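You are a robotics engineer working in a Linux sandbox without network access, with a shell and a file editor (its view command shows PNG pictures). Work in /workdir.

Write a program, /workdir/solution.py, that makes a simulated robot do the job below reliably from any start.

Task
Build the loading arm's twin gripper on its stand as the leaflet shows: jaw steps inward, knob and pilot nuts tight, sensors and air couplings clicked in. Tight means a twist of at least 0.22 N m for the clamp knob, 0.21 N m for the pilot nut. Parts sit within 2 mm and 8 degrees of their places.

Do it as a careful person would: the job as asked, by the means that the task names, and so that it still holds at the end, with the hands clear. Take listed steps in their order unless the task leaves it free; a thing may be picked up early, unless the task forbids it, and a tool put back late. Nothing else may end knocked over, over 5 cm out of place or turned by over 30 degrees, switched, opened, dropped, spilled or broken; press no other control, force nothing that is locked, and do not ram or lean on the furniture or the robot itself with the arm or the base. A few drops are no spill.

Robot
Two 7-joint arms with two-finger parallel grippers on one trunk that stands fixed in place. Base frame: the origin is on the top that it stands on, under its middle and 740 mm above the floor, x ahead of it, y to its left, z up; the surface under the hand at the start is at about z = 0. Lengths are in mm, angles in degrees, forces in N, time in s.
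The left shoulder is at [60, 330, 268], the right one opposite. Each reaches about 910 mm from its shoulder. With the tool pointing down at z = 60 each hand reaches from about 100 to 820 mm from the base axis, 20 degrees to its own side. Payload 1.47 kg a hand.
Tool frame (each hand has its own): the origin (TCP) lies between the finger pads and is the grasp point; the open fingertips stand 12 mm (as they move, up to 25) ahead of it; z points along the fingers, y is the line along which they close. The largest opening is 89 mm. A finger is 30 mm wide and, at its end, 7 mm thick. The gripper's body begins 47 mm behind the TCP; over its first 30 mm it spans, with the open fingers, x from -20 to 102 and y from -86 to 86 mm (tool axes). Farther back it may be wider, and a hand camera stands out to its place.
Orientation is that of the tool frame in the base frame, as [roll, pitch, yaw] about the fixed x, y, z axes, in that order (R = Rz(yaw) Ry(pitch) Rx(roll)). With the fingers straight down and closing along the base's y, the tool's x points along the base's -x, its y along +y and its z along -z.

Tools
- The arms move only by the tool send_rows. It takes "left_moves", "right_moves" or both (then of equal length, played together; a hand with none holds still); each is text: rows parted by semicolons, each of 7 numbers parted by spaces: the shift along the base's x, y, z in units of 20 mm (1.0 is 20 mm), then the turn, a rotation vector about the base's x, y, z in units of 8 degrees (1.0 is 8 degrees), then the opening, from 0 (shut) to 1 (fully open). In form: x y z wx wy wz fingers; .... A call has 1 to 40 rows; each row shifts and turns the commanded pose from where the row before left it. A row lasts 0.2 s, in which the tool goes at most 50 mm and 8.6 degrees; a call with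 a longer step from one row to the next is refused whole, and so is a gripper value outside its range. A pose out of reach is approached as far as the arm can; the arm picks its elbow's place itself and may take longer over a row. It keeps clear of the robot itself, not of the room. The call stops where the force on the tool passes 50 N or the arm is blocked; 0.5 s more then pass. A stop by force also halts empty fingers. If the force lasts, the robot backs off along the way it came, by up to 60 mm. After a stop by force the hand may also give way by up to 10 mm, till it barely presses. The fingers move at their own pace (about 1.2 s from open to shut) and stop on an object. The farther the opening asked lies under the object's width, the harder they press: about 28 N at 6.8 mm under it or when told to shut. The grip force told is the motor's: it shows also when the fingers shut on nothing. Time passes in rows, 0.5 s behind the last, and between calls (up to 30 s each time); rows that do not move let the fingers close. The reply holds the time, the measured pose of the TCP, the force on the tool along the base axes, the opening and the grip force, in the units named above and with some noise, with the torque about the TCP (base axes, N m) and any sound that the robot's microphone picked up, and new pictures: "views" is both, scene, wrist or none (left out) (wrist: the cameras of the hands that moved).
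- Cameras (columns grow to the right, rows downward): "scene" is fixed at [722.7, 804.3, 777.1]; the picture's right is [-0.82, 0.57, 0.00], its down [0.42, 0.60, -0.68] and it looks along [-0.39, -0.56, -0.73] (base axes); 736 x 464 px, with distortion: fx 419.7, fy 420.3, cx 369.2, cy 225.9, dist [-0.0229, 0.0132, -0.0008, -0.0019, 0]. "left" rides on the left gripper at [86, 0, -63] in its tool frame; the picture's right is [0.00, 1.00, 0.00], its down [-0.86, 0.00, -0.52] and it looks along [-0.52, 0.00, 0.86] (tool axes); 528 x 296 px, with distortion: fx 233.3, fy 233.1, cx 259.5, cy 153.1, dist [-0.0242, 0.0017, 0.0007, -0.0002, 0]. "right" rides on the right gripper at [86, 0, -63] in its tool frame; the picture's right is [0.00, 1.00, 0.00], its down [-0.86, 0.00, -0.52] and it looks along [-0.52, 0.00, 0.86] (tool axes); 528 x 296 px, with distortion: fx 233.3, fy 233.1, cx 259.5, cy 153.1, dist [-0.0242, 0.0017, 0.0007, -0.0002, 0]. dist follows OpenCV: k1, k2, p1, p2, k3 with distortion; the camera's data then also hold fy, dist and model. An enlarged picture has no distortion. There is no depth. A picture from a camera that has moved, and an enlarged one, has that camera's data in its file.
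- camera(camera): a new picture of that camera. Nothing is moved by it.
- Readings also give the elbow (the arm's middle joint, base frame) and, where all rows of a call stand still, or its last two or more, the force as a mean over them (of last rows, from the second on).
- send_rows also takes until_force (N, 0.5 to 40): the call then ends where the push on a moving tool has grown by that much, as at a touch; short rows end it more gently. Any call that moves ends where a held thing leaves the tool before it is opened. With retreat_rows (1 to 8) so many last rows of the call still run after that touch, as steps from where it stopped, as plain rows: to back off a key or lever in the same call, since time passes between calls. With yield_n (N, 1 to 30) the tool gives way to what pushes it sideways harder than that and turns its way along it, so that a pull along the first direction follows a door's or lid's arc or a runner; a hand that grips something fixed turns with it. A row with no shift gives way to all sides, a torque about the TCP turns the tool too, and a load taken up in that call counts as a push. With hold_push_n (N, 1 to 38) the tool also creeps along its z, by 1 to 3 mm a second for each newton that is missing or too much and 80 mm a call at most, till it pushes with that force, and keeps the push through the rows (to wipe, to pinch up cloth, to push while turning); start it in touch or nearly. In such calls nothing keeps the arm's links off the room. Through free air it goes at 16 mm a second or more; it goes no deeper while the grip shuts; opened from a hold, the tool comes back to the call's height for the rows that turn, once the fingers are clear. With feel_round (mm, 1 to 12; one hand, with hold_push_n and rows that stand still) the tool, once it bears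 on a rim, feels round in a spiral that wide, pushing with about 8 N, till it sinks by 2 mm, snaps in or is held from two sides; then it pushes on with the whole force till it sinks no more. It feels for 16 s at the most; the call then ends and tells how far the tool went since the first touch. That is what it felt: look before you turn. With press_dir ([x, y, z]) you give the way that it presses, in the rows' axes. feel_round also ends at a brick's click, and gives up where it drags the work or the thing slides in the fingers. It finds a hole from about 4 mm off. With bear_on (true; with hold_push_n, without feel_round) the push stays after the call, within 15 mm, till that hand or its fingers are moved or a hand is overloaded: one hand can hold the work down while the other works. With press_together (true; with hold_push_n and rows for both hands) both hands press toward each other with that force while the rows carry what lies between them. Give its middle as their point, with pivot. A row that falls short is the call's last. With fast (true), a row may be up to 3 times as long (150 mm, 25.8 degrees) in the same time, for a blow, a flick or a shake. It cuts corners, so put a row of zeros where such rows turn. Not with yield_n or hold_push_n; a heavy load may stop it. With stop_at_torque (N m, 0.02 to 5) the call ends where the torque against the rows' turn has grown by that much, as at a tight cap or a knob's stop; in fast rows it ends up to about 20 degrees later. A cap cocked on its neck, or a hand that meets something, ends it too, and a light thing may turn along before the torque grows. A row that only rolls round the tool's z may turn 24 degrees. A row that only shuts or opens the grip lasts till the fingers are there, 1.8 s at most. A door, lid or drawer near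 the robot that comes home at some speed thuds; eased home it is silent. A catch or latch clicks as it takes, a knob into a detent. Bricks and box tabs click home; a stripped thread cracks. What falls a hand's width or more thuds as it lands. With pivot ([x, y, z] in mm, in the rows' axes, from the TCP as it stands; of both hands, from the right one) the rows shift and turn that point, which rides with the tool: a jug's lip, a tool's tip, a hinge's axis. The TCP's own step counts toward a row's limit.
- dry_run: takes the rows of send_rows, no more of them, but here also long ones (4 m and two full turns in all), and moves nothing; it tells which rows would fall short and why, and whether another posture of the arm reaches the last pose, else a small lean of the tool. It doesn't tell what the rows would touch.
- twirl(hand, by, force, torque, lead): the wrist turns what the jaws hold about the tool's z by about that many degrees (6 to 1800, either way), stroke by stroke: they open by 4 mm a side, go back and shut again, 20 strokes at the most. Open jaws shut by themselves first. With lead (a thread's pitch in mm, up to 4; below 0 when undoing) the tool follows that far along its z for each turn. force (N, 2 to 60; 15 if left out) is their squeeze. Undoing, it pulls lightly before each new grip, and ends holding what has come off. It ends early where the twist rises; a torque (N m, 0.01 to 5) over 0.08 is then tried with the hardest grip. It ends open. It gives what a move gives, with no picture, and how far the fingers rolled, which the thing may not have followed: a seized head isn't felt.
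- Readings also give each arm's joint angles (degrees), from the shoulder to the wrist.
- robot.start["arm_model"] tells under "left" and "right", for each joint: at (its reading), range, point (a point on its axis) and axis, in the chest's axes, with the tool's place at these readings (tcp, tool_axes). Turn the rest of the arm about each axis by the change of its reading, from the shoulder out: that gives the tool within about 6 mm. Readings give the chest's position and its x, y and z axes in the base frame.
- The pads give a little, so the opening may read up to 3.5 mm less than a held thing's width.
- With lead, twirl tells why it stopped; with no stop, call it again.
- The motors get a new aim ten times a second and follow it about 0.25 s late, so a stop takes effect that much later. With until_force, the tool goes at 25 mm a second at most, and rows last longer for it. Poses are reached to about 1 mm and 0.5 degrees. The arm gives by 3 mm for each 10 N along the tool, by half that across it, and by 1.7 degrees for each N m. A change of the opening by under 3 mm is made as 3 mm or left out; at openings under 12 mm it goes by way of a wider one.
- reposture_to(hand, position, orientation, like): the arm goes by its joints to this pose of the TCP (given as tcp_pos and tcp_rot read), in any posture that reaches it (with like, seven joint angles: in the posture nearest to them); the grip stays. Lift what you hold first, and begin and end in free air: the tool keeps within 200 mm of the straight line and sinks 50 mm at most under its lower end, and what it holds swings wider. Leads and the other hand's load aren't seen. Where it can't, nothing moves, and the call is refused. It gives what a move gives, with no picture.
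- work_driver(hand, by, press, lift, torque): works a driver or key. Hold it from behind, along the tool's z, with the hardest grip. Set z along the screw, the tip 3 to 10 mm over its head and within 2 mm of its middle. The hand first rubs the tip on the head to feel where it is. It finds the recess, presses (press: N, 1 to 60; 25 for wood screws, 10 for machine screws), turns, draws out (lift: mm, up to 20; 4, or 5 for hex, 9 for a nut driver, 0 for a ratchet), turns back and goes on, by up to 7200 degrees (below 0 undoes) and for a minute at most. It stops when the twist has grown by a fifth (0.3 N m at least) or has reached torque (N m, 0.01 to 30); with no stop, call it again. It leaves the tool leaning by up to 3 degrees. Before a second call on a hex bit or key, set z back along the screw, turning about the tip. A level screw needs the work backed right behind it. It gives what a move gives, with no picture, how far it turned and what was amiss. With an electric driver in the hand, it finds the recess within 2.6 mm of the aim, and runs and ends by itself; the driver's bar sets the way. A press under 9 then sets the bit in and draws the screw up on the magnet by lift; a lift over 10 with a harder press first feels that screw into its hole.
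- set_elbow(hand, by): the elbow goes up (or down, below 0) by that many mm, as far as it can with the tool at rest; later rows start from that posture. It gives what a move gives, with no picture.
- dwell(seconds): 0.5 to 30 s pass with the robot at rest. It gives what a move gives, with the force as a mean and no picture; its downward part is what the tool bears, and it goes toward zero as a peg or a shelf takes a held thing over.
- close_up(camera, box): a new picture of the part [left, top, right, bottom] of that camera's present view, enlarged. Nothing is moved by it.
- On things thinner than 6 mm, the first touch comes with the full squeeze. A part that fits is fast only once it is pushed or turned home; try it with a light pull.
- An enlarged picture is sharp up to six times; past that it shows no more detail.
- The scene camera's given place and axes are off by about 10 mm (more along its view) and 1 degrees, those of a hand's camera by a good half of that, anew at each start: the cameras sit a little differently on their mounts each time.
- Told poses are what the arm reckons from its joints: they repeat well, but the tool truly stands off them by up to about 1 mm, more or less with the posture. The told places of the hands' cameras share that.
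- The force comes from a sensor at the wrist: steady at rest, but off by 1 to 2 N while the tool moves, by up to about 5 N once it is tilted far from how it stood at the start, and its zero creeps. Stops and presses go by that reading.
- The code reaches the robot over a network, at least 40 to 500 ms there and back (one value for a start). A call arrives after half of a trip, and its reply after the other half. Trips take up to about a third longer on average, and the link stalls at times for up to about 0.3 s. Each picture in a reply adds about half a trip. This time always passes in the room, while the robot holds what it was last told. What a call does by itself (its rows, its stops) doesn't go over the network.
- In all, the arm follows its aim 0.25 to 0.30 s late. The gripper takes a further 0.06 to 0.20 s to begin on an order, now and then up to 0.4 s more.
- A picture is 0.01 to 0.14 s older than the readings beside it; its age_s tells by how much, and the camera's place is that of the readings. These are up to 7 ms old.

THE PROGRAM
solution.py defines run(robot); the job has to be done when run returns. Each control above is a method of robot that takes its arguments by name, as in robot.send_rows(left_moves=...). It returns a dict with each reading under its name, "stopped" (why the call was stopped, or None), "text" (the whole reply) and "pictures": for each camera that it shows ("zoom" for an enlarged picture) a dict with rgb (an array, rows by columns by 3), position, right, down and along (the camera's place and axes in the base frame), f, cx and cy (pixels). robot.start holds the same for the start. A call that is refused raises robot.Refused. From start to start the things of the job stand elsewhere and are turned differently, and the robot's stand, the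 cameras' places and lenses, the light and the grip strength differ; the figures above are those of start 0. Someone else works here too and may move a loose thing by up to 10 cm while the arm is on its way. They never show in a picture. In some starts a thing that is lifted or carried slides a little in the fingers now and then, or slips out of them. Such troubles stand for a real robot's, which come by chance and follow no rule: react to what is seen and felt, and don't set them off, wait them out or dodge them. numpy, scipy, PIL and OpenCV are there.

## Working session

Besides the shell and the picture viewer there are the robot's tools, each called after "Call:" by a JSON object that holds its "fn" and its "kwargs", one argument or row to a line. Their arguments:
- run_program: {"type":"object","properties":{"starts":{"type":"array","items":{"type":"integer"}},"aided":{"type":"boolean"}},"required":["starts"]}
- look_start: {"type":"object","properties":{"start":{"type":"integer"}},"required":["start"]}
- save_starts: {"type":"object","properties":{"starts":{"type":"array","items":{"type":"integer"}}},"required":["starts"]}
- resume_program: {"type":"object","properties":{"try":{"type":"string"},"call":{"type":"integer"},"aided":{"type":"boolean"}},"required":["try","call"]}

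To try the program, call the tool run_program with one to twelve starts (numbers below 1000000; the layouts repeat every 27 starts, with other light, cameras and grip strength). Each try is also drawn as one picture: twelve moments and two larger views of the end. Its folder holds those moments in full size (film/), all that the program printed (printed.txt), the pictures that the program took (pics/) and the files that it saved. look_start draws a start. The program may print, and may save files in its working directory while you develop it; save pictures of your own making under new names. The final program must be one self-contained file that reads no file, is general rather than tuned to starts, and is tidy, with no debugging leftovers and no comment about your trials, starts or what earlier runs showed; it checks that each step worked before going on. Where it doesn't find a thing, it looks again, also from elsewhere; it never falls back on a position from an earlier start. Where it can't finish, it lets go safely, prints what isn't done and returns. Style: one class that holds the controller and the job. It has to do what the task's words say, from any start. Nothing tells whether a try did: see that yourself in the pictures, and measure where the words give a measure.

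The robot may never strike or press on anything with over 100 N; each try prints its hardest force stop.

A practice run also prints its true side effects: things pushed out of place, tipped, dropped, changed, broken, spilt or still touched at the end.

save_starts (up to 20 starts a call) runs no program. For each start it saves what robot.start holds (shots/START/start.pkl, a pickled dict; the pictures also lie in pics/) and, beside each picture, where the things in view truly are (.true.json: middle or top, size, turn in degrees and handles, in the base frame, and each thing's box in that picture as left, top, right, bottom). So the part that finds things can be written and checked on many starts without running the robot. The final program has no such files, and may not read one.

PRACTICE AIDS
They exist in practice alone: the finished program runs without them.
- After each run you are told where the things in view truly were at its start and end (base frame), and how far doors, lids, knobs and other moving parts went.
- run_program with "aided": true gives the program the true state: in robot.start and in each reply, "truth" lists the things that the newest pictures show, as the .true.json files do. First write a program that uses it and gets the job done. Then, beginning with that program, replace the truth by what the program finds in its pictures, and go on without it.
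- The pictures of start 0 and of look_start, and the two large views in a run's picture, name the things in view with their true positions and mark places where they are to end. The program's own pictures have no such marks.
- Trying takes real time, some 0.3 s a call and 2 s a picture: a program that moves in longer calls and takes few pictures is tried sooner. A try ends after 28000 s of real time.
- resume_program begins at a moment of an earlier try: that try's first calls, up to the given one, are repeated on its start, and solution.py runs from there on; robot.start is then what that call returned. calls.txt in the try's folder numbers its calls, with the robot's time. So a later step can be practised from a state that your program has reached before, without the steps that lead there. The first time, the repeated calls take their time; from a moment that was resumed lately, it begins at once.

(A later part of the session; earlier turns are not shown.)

```bash
cd /workdir; cat src/c_arm.py src/d_vision.py
```

```text
# ---------------------------------------------------------------- the robot

HANDS = ('left', 'right')
SHOULDERS = {'left': np.array([60.0, 330.0, 268.0]), 'right': np.array([60.0, -330.0, 268.0])}
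UPPER_ARM, FOREARM = np.hypot(52.5, 293.0), np.hypot(77.5, 342.5)
WRIST_OFFSET, HAND_LENGTH = 76.0, 247.0
FULL_OPENING = 89.0
DOWNWARD = frame(roll=180)
CAMERA_MOUNT = frame(86, 0, -63, pitch=-31.1) @ frame(yaw=90)
TRUNK = [post(52, 0, 70, 'grey', -3), block(-250, 64, -32, 32, 65, 140, 'black'),
         block(-400, -40, -40, 40, 100, 500, 'black')]


def other(hand):
    return HANDS[hand == 'left']


def posture(hand, pose):
    """Joint angles, elbow and wrist for a tool pose with the elbow up; None if out of easy reach."""
    shoulder, along = SHOULDERS[hand], pose[:3, 2]
    offset = (pose[:3, 3] - shoulder) * [1, 1, 0]
    for _ in range(6):
        offset = unit(offset - along * (offset @ along))
        wrist = pose[:3, 3] - HAND_LENGTH * along - WRIST_OFFSET * offset - shoulder
        span = np.linalg.norm(wrist)
        reach = np.clip(span, 140, UPPER_ARM + FOREARM - 8)
        outward = unit(wrist * [1, 1, 0])
        slope = np.arctan2(wrist @ outward, wrist[2])
        upper = slope - np.arccos((UPPER_ARM ** 2 + reach ** 2 - FOREARM ** 2) / (2 * UPPER_ARM * reach))
        lower = slope + np.arccos((FOREARM ** 2 + reach ** 2 - UPPER_ARM ** 2) / (2 * FOREARM * reach))
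        lower += np.arctan2(77.5, 342.5)
        forearm = np.sin(lower) * outward + np.cos(lower) * UP
        offset = offset + unit(forearm - along * (forearm @ along))
    offset = unit(offset)
    if span != reach or wrist @ outward < 70:
        return None
    hinge, across = unit(np.cross(forearm, along)), np.cross(UP, outward)
    sense = 1 if hand == 'right' else -1
    lift = upper - np.arctan2(52.5, 293.0)
    joints = np.degrees([sense * np.arctan2(outward[1], outward[0]), lift, 0, lower - lift,
                         sense * np.arctan2(np.cross(across, hinge) @ forearm, across @ hinge),
                         np.arccos(forearm @ along),
                         sense * np.arctan2(np.cross(offset, pose[:3, 0]) @ along, offset @ pose[:3, 0])])
    if (np.abs(joints) > [165, 105, 1, 178, 110, 165, 163]).any() or joints[5] < 12:
        return None
    return joints, shoulder + UPPER_ARM * (np.sin(upper) * outward + np.cos(upper) * UP), shoulder + wrist


def arm_terms(hand, pose, wrist_angle):
    """A tool pose as bearing, radius, height, lean and roll, all relative to the arm's base."""
    offset = pose[:3, 3] - SHOULDERS[hand] * [1, 1, 0]
    bearing = heading(offset)
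    relative = turn([0, 0, -bearing]) @ pose[:3, :3] @ DOWNWARD[:3, :3]
    lean = unit(np.cross(UP, relative[:, 2])) * tilt(relative)
    roll = heading((turn(-lean) @ relative)[:, 0])
    expected = wrist_angle * (1 if hand == 'left' else -1)
    return np.array([bearing, np.hypot(*offset[:2]), offset[2], *lean[:2], expected + wrapped(roll - expected)])


def arm_pose(hand, terms):
    bearing, radius, height, lean_x, lean_y, roll = terms
    return (frame(*SHOULDERS[hand][:2], yaw=bearing) @ pose_of([radius, 0, height], turn([lean_x, lean_y, 0]))
            @ frame(yaw=roll) @ DOWNWARD)


def fingertip(opening):
    """How far the fingertips stand ahead of the tool's origin."""
    return np.sqrt(55.0 ** 2 - (opening / 2 - 9) ** 2) - 30.0


def finger_solids(opening):
    """Pads, plates and backings of both fingers as the hand's camera sees them."""
    tip, inner = fingertip(opening) - 2, opening / 2
    return [solid for side in (frame(), frame(yaw=180)) for solid in (
        block(-14.6, 14.6, inner, inner + 2.4, tip - 36.8, tip - 0.3, 'black', side),
        block(-14.6, 14.6, inner + 2.4, inner + 7.5, tip - 37.8, tip, 'black', side),
        block(-8.7, 8.7, inner + 7.5, inner + 13.3, tip - 40, tip - 10.5, 'black', side))]


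def knuckle_solids(opening):
    tip, inner = fingertip(opening), opening / 2
    return [block(-15, 15, inner - 2, inner + 24, tip - 70, tip - 39, 'black', side)
            for side in (frame(), frame(yaw=180))]


@functools.lru_cache(maxsize=None)
def hand_balls(opening):
    """The hand as balls (x, y, z, radius) in the tool's frame."""
    tip, inner = fingertip(opening), opening / 2
    knuckle = np.interp(opening, [13, 36, 62, 89], [52, 62, 72, 80]), np.interp(opening, [13, 89], [-46, -72])
    balls = []
    for side in (-1, 1):
        balls += [(x, side * (inner + y), tip - z, 1) for x in np.linspace(-14, 14, 6)
                  for y in (1, 6) for z in (1, 7, 14, 22, 30, 38)]
        balls += [(x, side * (inner + 9), tip - z, 3.5) for x in (-6, 0, 6) for z in (13, 20, 28, 36)]
        balls += [(x, side * (inner + 8), tip - 47, 8) for x in (-8, 8)]
        balls += [(0, side * (inner + 8 + s * (knuckle[0] - inner - 8)), tip - 47 + s * (knuckle[1] - tip + 47), 8)
                  for s in (0.33, 0.67, 1)]
    balls += [(x, y, -58, 11) for x in (-10, 10) for y in np.linspace(-42, 42, 8)]
    balls += [(0, y, z, r) for z, r in ((-80, 28), (-110, 33), (-140, 38)) for y in (-24, 0, 24)]
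    balls += [(-42, y, z, 17) for y in (-8, 8) for z in (-95, -110)]
    balls += [(92, 0, -79, 23), (70, 0, -100, 10), (52, 0, -112, 10), (0, 0, -175, 56), (0, 0, -230, 55)]
    return np.array(balls, float)


def arm_balls(hand, elbow, wrist):
    shoulder = SHOULDERS[hand]
    return np.array([(*(shoulder + elbow) / 2, 75), (*elbow, 75), (*(2 * elbow + wrist) / 3, 70),
                     (*(elbow + 2 * wrist) / 3, 65), (*wrist, 65)])


def arm_base(hand):
    x, y = SHOULDERS[hand][:2]
    return [post(64, 0, 12, 'white', x, y), post(47, 12, 340, 'white', x, y),
            block(x - 95, x - 40, y - 30, y + 30, 20, 65, 'white')]


OWN_BASE = {hand: bounds(arm_base(hand), frame()) for hand in HANDS}


def rows(start, poses, opening):
    """The text of the rows that lead from start through poses."""
    steps = [np.r_[(b[:3, 3] - a[:3, 3]) / 20, turn_vector(b[:3, :3] @ a[:3, :3].T) / 8, opening / FULL_OPENING]
             for a, b in zip([start] + poses, poses)]
    return ';'.join(' '.join(f'{value:.5f}' for value in step) for step in steps)


def sweep(hand, start, end):
    """Poses on the way between two sets of arm terms, a row apart."""
    poses = [arm_pose(hand, start + (end - start) * i / 4) for i in range(5)]
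    shift, angle = 4 * np.max([gap(a, b) for a, b in zip(poses, poses[1:])], axis=0)
    count = int(np.ceil(max(shift / 42, (angle + abs(end[0] - start[0]) / 3) / 7.5) - 0.01))
    return [arm_pose(hand, start + (end - start) * (i + 1) / count) for i in range(count)]


def clearance(hand, pose, balls, boxes):
    """The least gap between the arm, with balls on its tool, and bounding shapes."""
    found = posture(hand, pose)
    if found is None:
        return -np.inf
    centres, links = place(pose, balls[:, :3]), arm_balls(hand, *found[1:])
    near = np.vstack([boxes[distances(boxes, pose[None, :3, 3])[:, 0] < 330], OWN_BASE[hand]])
    return min((distances(near, centres) - balls[:, 3]).min(), (distances(boxes, links[:, :3]) - links[:, 3]).min())


def detours(first, last):
    """Corners, in arm terms, of ways between two poses: the plain and low ways first, then random ones."""
    def over(end, height):
        return np.r_[end[:2], max(end[2], height), end[3:]]

    yield [first, last]
    low, high = sorted([first[2], last[2]])
    for height in (low, high, high + 30, high + 70, high + 120, high + 200):
        for widest, upright in ((900, 1), (600, 1), (480, 0), (360, 0), (250, 0)):
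            tops = [over(end, min(height, end[2] + widest / 4)) for end in (first, last)]
            inner = [np.r_[end[0], np.clip(end[1], 240, widest), max(end[2], height), upright * end[3:5], end[5]]
                     for end in (first, last)]
            yield [first, tops[0], *inner, tops[1], last]
    random = np.random.default_rng(0)
    for _ in range(150):
        shares = np.sort(random.random((2, 6)), axis=0)
        inner = first + shares * (last - first)
        inner[:, 1:3] = random.uniform([220, 100], [600, 380], (2, 2))
        yield [first, over(first, first[2] + random.uniform(0, 80)), *inner,
               over(last, last[2] + random.uniform(0, 80)), last]


def route(hand, start, wrist_angle, goal, balls, boxes, margin=14.0):
    """A free way from start to goal as poses a row apart; None if none is found."""
    rooms = [clearance(hand, pose, balls, boxes) for pose in (start, goal)]
    if rooms[1] < 0:
        return None

    def free(pose):
        wanted = min(room - 1 + 0.15 * max(gap(pose, end)[0] - 40, 0) for room, end in zip(rooms, (start, goal)))
        return clearance(hand, pose, balls, boxes) >= min(margin, wanted)

    for corners in detours(arm_terms(hand, start, wrist_angle), arm_terms(hand, goal, posture(hand, goal)[0][6])):
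        if all(free(arm_pose(hand, corner)) for corner in corners[1:-1]):
            legs = [leg for leg in (sweep(hand, a, b) for a, b in zip(corners, corners[1:])) if leg]
            poses = [pose for leg in legs for pose in leg]
            halves = (blend(a, b, 0.5) for a, b in zip([start] + poses, poses))
            if all(map(free, poses[::3])) and all(map(free, poses)) and all(map(free, halves)):
                return [pose for leg in legs for pose in leg + leg[-1:]] or [goal]
    return None


def vantage(point, yaw, lean, distance):
    """The tool's pose from which its camera sees a point; a lean lifts the camera's side."""
    rotation = (frame(yaw=yaw, pitch=-lean) @ DOWNWARD)[:3, :3]
    return pose_of(point - rotation @ place(CAMERA_MOUNT, distance * unit(np.array([0, -0.18, 1]))), rotation)


# ---------------------------------------------------------------- seeing

def pixels(view, points):
    """Where points, given in the camera's frame, show in its picture."""
    depth = np.maximum(points[..., 2:], 1.0)
    return view['centre'] + view['f'] * points[..., :2] / depth


def camera_pose(picture):
    axes = np.c_[picture['right'], picture['down'], picture['along']]
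    return pose_of(picture['position'], Rotation.from_matrix(axes).as_matrix())


def view_of(picture, pose, fingers):
    """A picture made ready for matching, with its camera's pose and the shapes in front of it."""
    raw = picture['rgb'].astype(np.float32)
    image = cv2.GaussianBlur(raw, (0, 0), 0.9)
    return dict(image=image, grain=1.0 + np.median(np.abs(raw - image)), f=picture['f'],
                centre=np.array([picture['cx'], picture['cy']]), pose=pose, fingers=fingers)


def on_plane(view, spots, height):
    """The points at a height over the bench that pixels show."""
    flat = (np.asarray(spots) - view['centre']) / view['f']
    rays = flat @ view['pose'][:3, :2].T + view['pose'][:3, 2]
    return view['pose'][:3, 3] + rays * (height - view['pose'][2, 3]) / np.minimum(rays[..., 2:], -1e-3)


def nearest_edges(view, spots, normals, reach):
    """For each spot the way along its normal to the likeliest edge, and how clear that edge is."""
    steps = np.arange(-reach - 1, reach + 1.01, 0.5)
    grid = (spots[:, None] + steps[:, None] * normals[:, None]).astype(np.float32)
    profile = cv2.remap(view['image'], grid[..., 0], grid[..., 1], cv2.INTER_LINEAR,
                        borderMode=cv2.BORDER_REPLICATE)
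    slope = np.linalg.norm(profile[:, 2:] - profile[:, :-2], axis=2)
    before, peak, after, steps = slope[:, :-2], slope[:, 1:-1], slope[:, 2:], steps[2:-2]
    contrast = (peak / (0.05 * profile[:, 2:-2].mean(2) + view['grain'])) ** 2
    clarity = np.where((peak >= before) & (peak > after), contrast / (contrast + 1), 0)
    best = np.arange(len(spots)), np.argmax(clarity * np.exp(-1.5 * (steps / reach) ** 2), 1)
    bend = np.minimum(before[best] - 2 * peak[best] + after[best], -1e-6)
    return steps[best[1]] + np.clip(0.25 * (before[best] - after[best]) / bend, -0.5, 0.5), clarity[best]


def seen_edges(view, solids, pose, camera, blockers):
    """The edge points of a model that show in a view, with their directions, in the model's frame."""
    to_camera = inverse(camera) @ pose
    size = max(np.max(s['high'] - s['low']) for s in solids)
    spacing = np.clip(4 * np.linalg.norm(to_camera[:3, 3]) / view['f'], max(1.0, size / 120), 3.0)
    points, directions = edge_points(solids, inverse(to_camera)[:3, 3], spacing)
    local = place(to_camera, points)
    spots = pixels(view, local)
    keep = (local[:, 2] > 20) & (spots > 3).all(1) & (spots < np.array(view['image'].shape[1::-1]) - 4).all(1)
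    keep &= np.abs((unit(local) * (directions @ to_camera[:3, :3].T)).sum(1)) < 0.97
    keep[keep] = ~hidden_by(blockers, place(pose, points[keep]), camera[:3, 3])
    return points[keep], directions[keep]


def fit_edges(sights, spread, reaches):
    """Finds the unknowns that lay models' edges on the pictures' edges.

    A sight is (view, solids, blockers, poses), where poses(unknowns) gives the model's and the
    camera's pose. The unknowns start at zero and are expected within spread; reaches lists, round
    by round, how far from the model an edge is sought. Returns the unknowns and, for each sight,
    the share of its edge points that lie on a clear edge.
    """
    spread = np.asarray(spread, float)
    free, unknowns = np.flatnonzero(spread > 0), np.zeros(len(spread))
    edges, shares = {}, np.zeros(len(sights))
    for round_, reach in enumerate(reaches):
        slopes, misses = [np.diag(3 / spread[free])], [-3 * unknowns[free] / spread[free]]
        for i, (view, solids, blockers, poses) in enumerate(sights):
            pose, camera = poses(unknowns)
            if round_ % 4 == 0:
                edges[i] = seen_edges(view, solids, pose, camera, blockers)
            points, directions = edges[i]
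            if len(points) < 12:
                shares[i] = 0
                continue
            local = place(inverse(camera) @ pose, points)
            spots = pixels(view, local)
            tangents = unit(pixels(view, place(inverse(camera) @ pose, points + 0.1 * directions)) - spots)
            normals = tangents[:, ::-1] * [-1, 1]
            scale = view['f'] / np.median(local[:, 2])
            window = max(2.0, reach * scale)
            miss, clarity = nearest_edges(view, spots, normals, window)
            weight = np.sqrt(clarity / (1 + (miss / (0.35 * window)) ** 2))
            slope = np.empty((len(points), len(free)))
            for column, j in enumerate(free):
                pose, camera = poses(unknowns + 0.01 * (np.arange(len(spread)) == j))
                moved = pixels(view, place(inverse(camera) @ pose, points))
                slope[:, column] = ((moved - spots) * normals).sum(1) / 0.01
            slopes.append(slope * weight[:, None])
            misses.append(miss * weight)
            shares[i] = np.mean(clarity * np.exp(-(miss / max(1.3, 0.4 * scale)) ** 2))
        if len(free):
            unknowns[free] += np.linalg.lstsq(np.vstack(slopes), np.concatenate(misses), rcond=None)[0]
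    return unknowns, shares


def fit_pose(views, solids, pose, spread, reaches, blockers=None):
    """A model's pose fitted to views, and the share of its edges that are found."""
    sights = [(view, solids, view['fingers'] if blockers is None else np.vstack([view['fingers'], blockers]),
               lambda change, view=view: (nudged(pose, change), view['pose'])) for view in views]
    change, shares = fit_edges(sights, spread, reaches)
    return nudged(pose, change), shares.mean()
```

```bash
cd /workdir; cat src/e_detect.py dev/hook.py mk.sh
```

```text
# ---------------------------------------------------------------- finding things

COLOURS = ('black', 'grey', 'white', 'yellow', 'red', 'blue', 'green', 'wood')
EDGE_TURNS = 8
BORDER = 150
NOTHING = np.zeros((0, 16))


def ramp(value, low, high):
    return np.clip((value - low) / (high - low), 0, 1)


def blurred(image, sigma):
    return cv2.GaussianBlur(image, (0, 0), sigma)


def colours_in(image, likely):
    """How much each pixel differs from the bench, and how well it suits each of the colours."""
    red, green, blue = np.log(image + 6).transpose(2, 0, 1)
    tone = np.dstack([(red + green + blue) / 3, blurred(red - green, 0.8), blurred(green - blue, 0.8)])
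    plain = (np.abs(tone[..., 1] - 0.05) < 0.15) & (np.abs(tone[..., 2] - 0.1) < 0.2)
    sample = tone[plain & likely] if (plain & likely).sum() > 300 else tone.reshape(-1, 3)
    bench = np.median(sample[sample[:, 0] > np.percentile(sample[:, 0], 75) - 0.4], axis=0)
    small, local = tone[::3, ::3] - bench, np.zeros(3, np.float32)
    for limits, sigma in (((0.5, 0.04, 0.045), 9), ((0.2, 0.025, 0.03), 5), ((0.12, 0.02, 0.025), 4)):
        bare = np.float32(np.exp(-(((small - local) / limits) ** 4).sum(2, keepdims=True)))
        local = np.float32((blurred(small * bare, sigma) + 0.01 * local) / (blurred(bare, sigma)[..., None] + 0.01))
    light, warm, sand = (tone - bench - cv2.resize(local, tone.shape[1::-1])).transpose(2, 0, 1)
    odd = np.maximum.reduce([ramp(-light, 0.18, 0.42), ramp(light, 0.08, 0.2), ramp(-warm - sand, 0.025, 0.065),
                             ramp(np.hypot(warm, sand), 0.08, 0.16)])
    hues = {'yellow': ramp(sand, 0.2, 0.5) * ramp(sand - warm, 0.1, 0.3),
            'red': ramp(warm, 0.2, 0.5) * ramp(warm - sand, 0.1, 0.3),
            'blue': ramp(-warm - sand, 0.35, 0.6) * ramp(-sand, 0.12, 0.3),
            'green': ramp(-warm, 0.1, 0.22) * ramp(sand - warm, 0.05, 0.2),
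            'wood': ramp(np.minimum(warm, sand), 0.08, 0.18) * ramp(np.abs(sand - warm), 0.3, 0.2)}
    dull = odd * (1 - np.maximum.reduce(list(hues.values())))
    hues.update(black=dull * ramp(-light, 0.25, 0.75), grey=dull * ramp(light, -1.25, -0.7),
                white=dull * ramp(light, -0.45, -0.05))
    return odd, hues


def edge_maps(image, grain):
    """How clear an edge each pixel shows, for each direction of the edge's normal."""
    dx, dy = (cv2.Sobel(image, -1, *order, ksize=1) for order in ((1, 0), (0, 1)))
    xx, yy, xy = (dx * dx).sum(2), (dy * dy).sum(2), (dx * dy).sum(2)
    contrast = (xx + yy) / (0.1 * image.mean(2) + 2 * grain) ** 2
    angle = np.arange(EDGE_TURNS)[:, None, None] * 2 * np.pi / EDGE_TURNS
    agreement = (np.cos(angle) * (xx - yy) + np.sin(angle) * 2 * xy) / (xx + yy + 1e-6)
    return contrast / (contrast + 1) * np.maximum(agreement, 0) ** 2


def with_evidence(view, point, boxes=NOTHING):
    """A copy of a view at about a pixel per mm, with maps of what speaks for each colour and edge."""
    shrink = min(1.0, 1.3 * np.linalg.norm(point - view['pose'][:3, 3]) / view['f'])
    image = cv2.resize(view['image'], None, fx=shrink, fy=shrink, interpolation=cv2.INTER_AREA)
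    view = dict(view, image=image, f=view['f'] * shrink, centre=(view['centre'] + 0.5) * shrink - 0.5, full=view)
    grid = np.dstack(np.meshgrid(*(np.arange(4, size, 8) for size in image.shape[1::-1])))
    likely = ~hidden_by(np.vstack([boxes, view['fingers']]), on_plane(view, grid.reshape(-1, 2), 0), view['pose'][:3, 3])
    likely = cv2.resize(np.uint8(likely.reshape(grid.shape[:2])), image.shape[1::-1]) > 0
    view['odd'], view['hues'] = colours_in(image, likely)
    maps = [1.3 * view['hues'][colour] + 0.7 * view['odd'] - 1 for colour in COLOURS]
    maps = np.concatenate([maps, edge_maps(image, view['grain']) - 0.3])
    view['maps'] = np.pad(np.float32(maps), ((0, 0), (BORDER, BORDER), (BORDER, BORDER)))
    return view


def painted(view, solids, pose, stride=1):
    """The pixels that a model covers in a view, and the numbers of their colours."""
    to_camera = inverse(view['pose']) @ pose
    level = inverse(to_camera)[2, 3]
    solids = sorted((s for s in solids if s['colour']), key=lambda s: -abs(level - (s['low'][2] + s['high'][2]) / 2))
    clouds = [np.clip(pixels(view, place(to_camera @ s['pose'], s['corners'])), -900, 1500) / stride for s in solids]
    origin = np.floor(np.vstack(clouds).min(0))
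    labels = np.zeros(np.int32(np.vstack(clouds).max(0) - origin + 2)[::-1] * 2, np.uint8)
    for solid, cloud in zip(solids, clouds):
        cv2.fillConvexPoly(labels, cv2.convexHull(np.int32((cloud - origin) * 16)),
                           COLOURS.index(solid['colour']) + 1, shift=3)
    y, x = np.nonzero(labels[::2, ::2])
    return np.int32(np.c_[x, y] + origin) * stride, labels[2 * y, 2 * x].astype(int) - 1


def in_picture(view, spots, margin=0):
    return ((spots >= margin) & (spots < np.array(view['image'].shape[1::-1]) - margin)).all(-1)


def best_shift(view, solids, pose, reach, with_edges, blockers=NOTHING):
    """The evidence for a model, in mm squared, and the shift in pixels at which it is greatest."""
    scale = view['f'] / np.linalg.norm(pose[:3, 3] - view['pose'][:3, 3])
    stride = 2 if len(solids) < 14 and solids[0]['high'][0] < 20 else 3
    spots, layers = painted(view, solids, pose, stride)
    weights = np.full(len(spots), (stride / scale) ** 2)
    if with_edges:
        to_camera = inverse(view['pose']) @ pose
        points, directions = seen_edges(view, solids, pose, view['pose'], blockers)
        edge = pixels(view, place(to_camera, points))
        dx, dy = (pixels(view, place(to_camera, points + 0.1 * directions)) - edge).T
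        turns = np.int32(np.round((np.arctan2(dy, dx) / np.pi + 0.5) * EDGE_TURNS)) % EDGE_TURNS
        spots, layers = np.vstack([spots, np.int32(np.round(edge))]), np.r_[layers, len(COLOURS) + turns]
        weights = np.r_[weights, np.full(len(edge), 12.0)]
    keep = in_picture(view, spots, -20)
    steps = np.arange(0, min(reach * scale, BORDER - 22) + 1, 1 if with_edges else 2).astype(int)
    shifts = np.dstack(np.meshgrid(*[np.r_[-steps[:0:-1], steps]] * 2)).reshape(-1, 2)
    _, height, width = view['maps'].shape
    starts = (layers[keep] * height + spots[keep, 1] + BORDER) * width + spots[keep, 0] + BORDER
    evidence = np.float32(weights[keep]) @ view['maps'].take(starts[:, None] + shifts @ [1, width])
    return evidence.max(), shifts[evidence.argmax()]


def slid(view, kind, pose, reach, with_edges):
    """The greatest evidence for a thing that may lie up to reach from a pose, and its pose there."""
    evidence, shift = best_shift(view, MODELS[kind], pose, reach, with_edges, view['fingers'])
    middle = place(pose, MIDDLES[kind])
    moved = on_plane(view, pixels(view, place(inverse(view['pose']), middle)) + shift, middle[2])
    return evidence, pose_of(pose[:3, 3] + moved - middle, pose[:3, :3])


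def shown_share(view, kind, pose, boxes):
    """How much of a thing's outline lies in the picture with nothing in front of it."""
    points = place(pose, MIDDLES[kind] + 0.85 * (CORNERS[kind][::3] - MIDDLES[kind]))
    local = place(inverse(view['pose']), points)
    shown = in_picture(view, pixels(view, local), 2) & (local[:, 2] > 20)
    return np.mean(shown & ~hidden_by(np.vstack([view['fingers'], boxes]), points, view['pose'][:3, 3]))


def examined(view, kind, pose, boxes):
    """A loose part fitted to a view from a pose near its own, with how well it suits."""
    pose, edges = fit_pose([view['full']], MODELS[kind], pose, [3, 3, 0, 0, 0, 10], [2.5, 2, 1.5, 1.2, 1, 0.7], boxes)
    spots, layers = painted(view, MODELS[kind], pose)
    keep = in_picture(view, spots)
    colour = view['maps'][layers[keep], spots[keep, 1] + BORDER, spots[keep, 0] + BORDER].sum() / max(keep.sum(), 1)
    evidence = best_shift(view, MODELS[kind], pose, 0, True, view['fingers'])[0]
    return dict(thing_at(kind, pose), edges=edges, colour=colour, shown=shown_share(view, kind, pose, boxes),
                evidence=evidence * edges ** 0.5 * (1 if lies_as_usual(kind, pose) else 0.85),
                range=np.linalg.norm(pose[:3, 3] - view['pose'][:3, 3]))


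def convincing(thing):
    return thing['edges'] > 0.33 and thing['colour'] > 0.3 and thing['edges'] + thing['colour'] / 2 > 0.7


def part_at(view, pixel, kinds, boxes, level=0.0):
    """The loose part that explains the picture round a pixel best, or None."""
    spot = np.r_[on_plane(view, pixel, level + 12)[:2], level]
    rough = []
    for kind in kinds:
        reach = 30 if kind == 'body' else 16
        tries = [(*slid(view, kind, rested(kind, rotation, spot), reach, False), kind) for rotation in attitudes(kind)]
        tries.sort(key=lambda entry: -entry[0])
        rough += tries[:8] + [entry for entry in tries[8:] if lies_as_usual(kind, entry[1])][:8]
    most = max(entry[0] for entry in rough)
    closer = [(*slid(view, kind, pose, 5, True), kind) for evidence, pose, kind in rough if evidence > 0.3 * most]
    closer.sort(key=lambda entry: -entry[0] * (1 if lies_as_usual(entry[2], entry[1]) else 0.85))
    found = [examined(view, kind, pose, boxes) for _, pose, kind in closer[:5]]
    found = [thing for thing in found if convincing(thing) and not overlaps(thing, boxes)]
    return max(found, key=lambda thing: thing['evidence'], default=None)


def overlaps(thing, boxes):
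    return len(boxes) > 0 and distances(boxes, place(thing['pose'], MIDDLES[thing['kind']])[None]).min() < 2


def kinds_at(view, pixel, scale):
    """The kinds of part that the colours round a pixel leave possible."""
    x, y = np.int32(pixel)
    reach = int(14 * scale)
    area = {colour: hue[max(y - reach, 0):y + reach, max(x - reach, 0):x + reach].sum() / scale ** 2
            for colour, hue in view['hues'].items()}
    needs = {'cover': area['red'] > 120, 'piston': area['yellow'] > 120, 'sensor': area['yellow'] > 50,
             'coupling': area['yellow'] > 15 and area['white'] + area['blue'] > 10,
             'jaw': area['black'] > 70, 'knob': area['black'] > 250,
             'nut': area['grey'] > 150, 'body': area['grey'] > 300}
    return [kind for kind, possible in needs.items() if possible]


def parts_in(view, boxes, known, on_bench):
    """The loose parts in a view besides those that are known; on_bench tells where parts can lie."""
    eye, hues = view['pose'][:3, 3], view['hues']
    left = np.float32(view['odd'] * (1 - np.maximum.reduce([hues['blue'], hues['green'], hues['wood']])))
    scale = view['f'] / np.linalg.norm(on_plane(view, np.array(left.shape[::-1]) / 2, 10) - eye)
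    grown = np.vstack([boxes, view['fingers']]) + np.r_[np.zeros(12), 2.5, 2.5, 2.5, 0]
    found = []

    def explain(thing):
        spots = painted(view, MODELS[thing['kind']], thing['pose'])[0]
        mask = np.zeros(left.shape, np.uint8)
        mask[tuple(spots[in_picture(view, spots)].T[::-1])] = 1
        left[cv2.dilate(mask, np.ones((5, 5))) > 0] = 0

    for thing in known:
        explain(thing)
    y, x = np.nonzero(left[::3, ::3] > 0.2)
    points = on_plane(view, 3 * np.c_[x, y], 1)
    covered = np.zeros(left[::3, ::3].shape, np.uint8)
    covered[y, x] = hidden_by(grown, points, eye) | ~on_bench(points)
    left[np.kron(covered, np.ones((3, 3), bool))[:left.shape[0], :left.shape[1]] > 0] = 0
    surround = blurred(np.float32(view['odd']), 30 * scale)
    for _ in range(24):
        bulk = blurred(left, 4 * scale) * (surround < 0.85)
        y, x = np.unravel_index(bulk.argmax(), bulk.shape)
        if bulk[y, x] < 0.42:
            break
        others = np.vstack([boxes] + [thing['boxes'] for thing in known + found])
        kinds = kinds_at(view, (x, y), scale)
        thing = part_at(view, (x, y), kinds, others) if kinds else None
        if thing:
            found.append(thing)
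            explain(thing)
        cv2.circle(left, (int(x), int(y)), int((6 if thing else 14) * scale), 0, -1)
    return found


def rough_poses(views, kind, colour, boxes=NOTHING):
    """The places where a big thing's footprint covers much of its colour in plan, the best first."""
    cell, solids = 5.0, [solid for solid in MODELS[kind] if solid['colour'] == colour]
    x, y = np.meshgrid(np.arange(-100, 1000, cell), np.arange(-800, 800, cell), indexing='ij')
    plan = np.stack([x, y, np.full(x.shape, solids[0]['high'][2])], -1)
    total, count = np.zeros(x.shape, np.float32), np.zeros(x.shape, np.float32)
    for view in views:
        local = place(inverse(view['pose']), plan)
        spots = np.float32(pixels(view, local))
        hue = cv2.remap(np.float32(view['hues'][colour]), spots[..., 0], spots[..., 1], cv2.INTER_LINEAR)
        shown = in_picture(view, spots) & (local[..., 2] > 20)
        marked = shown & (hue > 0.2)
        shown[marked] = ~hidden_by(np.vstack([boxes, view['fingers']]), plan[marked], view['pose'][:3, 3])
        total, count = total + hue * shown, count + shown
    steps, yaws = np.arange(-38, 39) * cell, np.arange(-180, 0, 3.0)
    patch = np.stack([*np.meshgrid(steps, steps, indexing='ij'), np.full((77, 77), 3.0)], -1).reshape(-1, 3)
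    scores = []
    for yaw in yaws:
        away = distances(bounds(solids, frame(yaw=yaw)), patch).min(0).reshape(77, 77)
        mask = np.float32((away <= 0) - 0.6 * ((away > 4) & (away < 24))) / (away <= 0).sum()
        scores.append(cv2.filter2D(total / np.maximum(count, 1), -1, np.float32(mask), borderType=cv2.BORDER_CONSTANT))
    scores, poses = np.array(scores), []
    while len(poses) < 3 and scores.max() > 0.3:
        k, i, j = np.unravel_index(scores.argmax(), scores.shape)
        poses.append(frame(x[i, j], y[i, j], yaw=yaws[k]))
        scores[:, np.hypot(x - x[i, j], y - y[i, j]) < 120] = 0
    return poses


def big_thing(views, kind, poses, reach, boxes=NOTHING):
    """A big thing fitted to the views that show most of it, from the best of some rough poses; or None."""
    shares = [shown_share(view, kind, poses[0], boxes) for view in views]
    views = [views[i] for i in np.argsort(shares)[::-1][:3] if shares[i] > 0.45]
    if not views:
        return None
    free = [4, 4, 4, 8, 8, 3] if kind == 'bar' else [4, 4, 0, 0, 0, 3]
    found = []
    for _, pose in sorted((slid(views[0], kind, pose, reach, True) for pose in poses), key=lambda e: -e[0])[:3]:
        pose, edges = fit_pose([view['full'] for view in views], MODELS[kind], pose, free,
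                               [4, 3, 3, 2, 2, 1.5, 1, 1], boxes)
        evidence = sum(best_shift(view, MODELS[kind], pose, 0, True, view['fingers'])[0] for view in views)
        found.append(dict(thing_at(kind, pose), edges=edges, evidence=evidence))
    best = max(found, key=lambda thing: thing['evidence'])
    return best if best['edges'] > 0.3 and best['evidence'] > 0 else None


def lies_about(kind, pose):
    """The poses to try for a big thing whose footprint is roughly known."""
    lies = [(12, 0), (0, 0), (9.5, 18), (9.5, -18)] if kind == 'bar' else [(0, 0)]
    return [pose @ frame(yaw=flip + turned) @ frame(z=height, roll=roll)
            for flip in (0, 180) for turned in (0, -2.5, 2.5) for height, roll in lies]


def in_sight(tool, points, farthest, boxes):
    """Which points a hand's camera sees well from a pose: over the fingers, near enough and from above."""
    camera = tool @ CAMERA_MOUNT
    local = place(inverse(camera), points)
    (across, down), ranges = (local[:, :2] / np.maximum(local[:, 2:], 1)).T, np.linalg.norm(local, axis=1)
    seen = (np.abs(across) < 1.02) & (down > -0.56) & (down < 0.1) & (ranges < min(farthest, camera[2, 3] / 0.6))
    seen[seen] = ~hidden_by(boxes, points[seen], camera[:3, 3])
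    return seen


def rough_mount(view):
    """The place of a hand's camera on the tool, from where the open fingers show in its picture."""
    view, best = with_evidence(view, view['tool'][:3, 3]), (-np.inf, None)
    for depth in range(-21, 22, 3):
        mount = CAMERA_MOUNT @ frame(z=depth)
        evidence, shift = best_shift(dict(view, pose=view['tool'] @ mount), finger_solids(view['opening']),
                                     view['tool'], 24, True)
        if evidence > best[0]:
            best = evidence, mount @ frame(*(-shift * inverse(mount)[2, 3] / view['f']))
    return best[1]


def calibrated(mount, finger_views, stand_views, stand):
    """A camera's mount and the stand's pose fitted together, and the share of edges found."""
    def camera(view, change):
        return view['tool'] @ mount @ nudged(frame(), change[:6])

    sights = [(view, finger_solids(view['opening']), NOTHING, lambda c, view=view: (view['tool'], camera(view, c)))
              for view in finger_views]
    sights += [(view, MODELS['stand'], view['fingers'], lambda c, view=view: (nudged(stand, c[6:]), camera(view, c)))
               for view in stand_views]
    change, shares = fit_edges(sights, [4, 4, 4, 0.6, 0.6, 0.6, 5, 5, 0.4, 0, 0, 2], [3, 2.5, 2, 1.5, 1.5, 1, 1, 0.7])
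    return mount @ nudged(frame(), change[:6]), nudged(stand, change[6:]), np.median(shares)


import pickle, time, os, traceback
RESUME=None
STOP=99
SUB=None
TRUE_PRINT=print
class Dev(GripperBuilder):
    n=0;k=0
    def log(s,*a):
        with open('log.txt','a') as f: TRUE_PRINT('%d %.0f'%(s.n,s.readings['t']),*a,file=f)
    def call(s,control,**a):
        r=GripperBuilder.call(s,control,**a);s.n+=1;h=s.hand
        if control=='close_up': s.pic=r['pictures']['zoom'];return r
        if control=='camera': return r
        extra=[l for l in r['text'].split('\n') if not l.startswith(('left_','right_','t:','chest')) and 'joints allow' not in l]
        extra=[l.replace('the force on the tool changed by as much as was asked; the commanded pose now lies on the row\'s line, as far along as the tool got','force').replace('hand out of reach, approached as far as the arm can','OOR') for l in extra]
        o={k:v for k,v in a.items() if k not in('views','left_moves','right_moves','hand','press_dir','position','orientation','like')}
        mv=a.get(h+'_moves','')
        s.log(' .',control[:5],mv.count(';')+1,o or '',np.round(r[h+'_tcp_pos'],1),'F',r[h+'_contact_force'],'w',r[h+'_width'],'J3 %d J7 %d'%tuple(r[h+'_joint angles'][i] for i in(2,6)),[e for e in extra if not e.startswith('stops so far')] or '')
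        return r
    def look(s,*a,**k):
        v=GripperBuilder.look(s,*a,**k);v['n']=s.n;s.last=v
        p=s.pic;pickle.dump(dict(pic=dict(rgb=None,png=cv2.imencode('.png',p['rgb'])[1],f=p['f'],cx=p['cx'],cy=p['cy']),tool=v['tool'],opening=v['opening'],hand=s.hand,mount=s.mounts.get(s.hand,CAMERA_MOUNT),stand=s.stand,built=len(s.built),held=s.held,things=[dict(t) for t in s.things]),open('w%04d.pkl'%s.n,'wb'))
        return v
    def rel(s,t): return '%s%s y%d t%d e%.2f c%.2f'%(t['kind'],place(inverse(s.stand),t['pose'][:3,3]).round().astype(int),heading((inverse(s.stand)@t['pose'])[:,0]),tilt(t['pose']),t.get('edges',0),t.get('colour',0))
    def calibrate(s):
        GripperBuilder.calibrate(s);s.log('CAL',s.hand,(inverse(CAMERA_MOUNT)@s.mounts[s.hand])[:3,3].round(1),s.stand[:3,3].round(1),heading(s.stand[:,0]).round(2))
    def search(s,p,*a):
        GripperBuilder.search(s,p,*a);s.log('SEARCH',s.hand,len(p),{k:len(s.known(k)) for k in MODELS if s.known(k)})
        if len(p)>300: s.log('   ','; '.join(s.rel(t) for t in s.things))
    def inspect(s,t):
        r=GripperBuilder.inspect(s,t);s.log('INSPECT',s.rel(t),'->',s.rel(r) if r else None);return r
    def grasp(s,p):
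        s.log('GRASP',p['hand'],p['thing']['kind'],'move' if p['goal'] is not None else 'direct','cost %d lean %d open %d'%(p['cost'],180-tilt(p['take']['tool']),p['take']['opening']),p['take']['tool'][:3,3].round(1))
        GripperBuilder.grasp(s,p)
    def travel(s,g,o=None):
        r=GripperBuilder.travel(s,g,o)
        if not r: s.log('NOWAY',g[0][:3,3].round())
        return r
    def see_held(s,v):
        r=GripperBuilder.see_held(s,v);s.log('HELD',r);return r
    def see_stand(s,*a):
        r=GripperBuilder.see_stand(s,*a);s.log('STAND',(r[:3,3]-s.stand[:3,3]).round(2),round(gap(r,s.stand)[1],2));return r
    def line_up(s,*a):
        r=GripperBuilder.line_up(s,*a);s.log('SEAT',r['tool'][:3,3].round(1),'lean %d'%(180-tilt(r['tool'])));return r
    def check_seated(s,*a):
        r=GripperBuilder.check_seated(s,*a);s.log('CHECK',a[0],r);return r
    def fit(s,kind,seat):
        s.log('STEP',len(s.built),kind,'real %d'%(time.time()-T0))
        pickle.dump({k:v for k,v in s.__dict__.items() if k not in('robot','readings','pic','last')},open('state%d.pk'%s.n,'wb'))
        if len(s.built)>=STOP: raise KeyError
        GripperBuilder.fit(s,kind,seat)
    def prepare(s):
        if RESUME: s.__dict__.update(pickle.load(open(RESUME,'rb')))
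        else: GripperBuilder.prepare(s)
        if SUB: STEPS[:]=[STEPS[i] for i in SUB[s.main]]
def print(*a):
    B.log('PRINT',*a);TRUE_PRINT(B.n,*a)
def run(robot):
    global B,T0
    T0=time.time();np.set_printoptions(precision=2,suppress=True,linewidth=250,legacy='1.25')
    if 'pictures' not in robot.start: robot.start['pictures']={}
    B=Dev(robot)
    try: B.run()
    except KeyError:
        if len(B.built)<STOP: TRUE_PRINT(traceback.format_exc()[-900:])
    except Exception: TRUE_PRINT(traceback.format_exc()[-900:])
    TRUE_PRINT('built',len(B.built),'t',B.readings['t'],'real',round(time.time()-T0))
#!/bin/bash
# mk.sh [STOP] [RESUME]
cd /workdir; sed -e "s#^STOP=99#STOP=${1:-99}#" -e "s#^RESUME=None#RESUME=${2:+'$2' or }None#" dev/hook.py > /tmp/hook.py; ./py build.py /tmp/hook.py; cp solution.py /tmp/sol.py; ./py build.py; cp /tmp/sol.py solution.py
```

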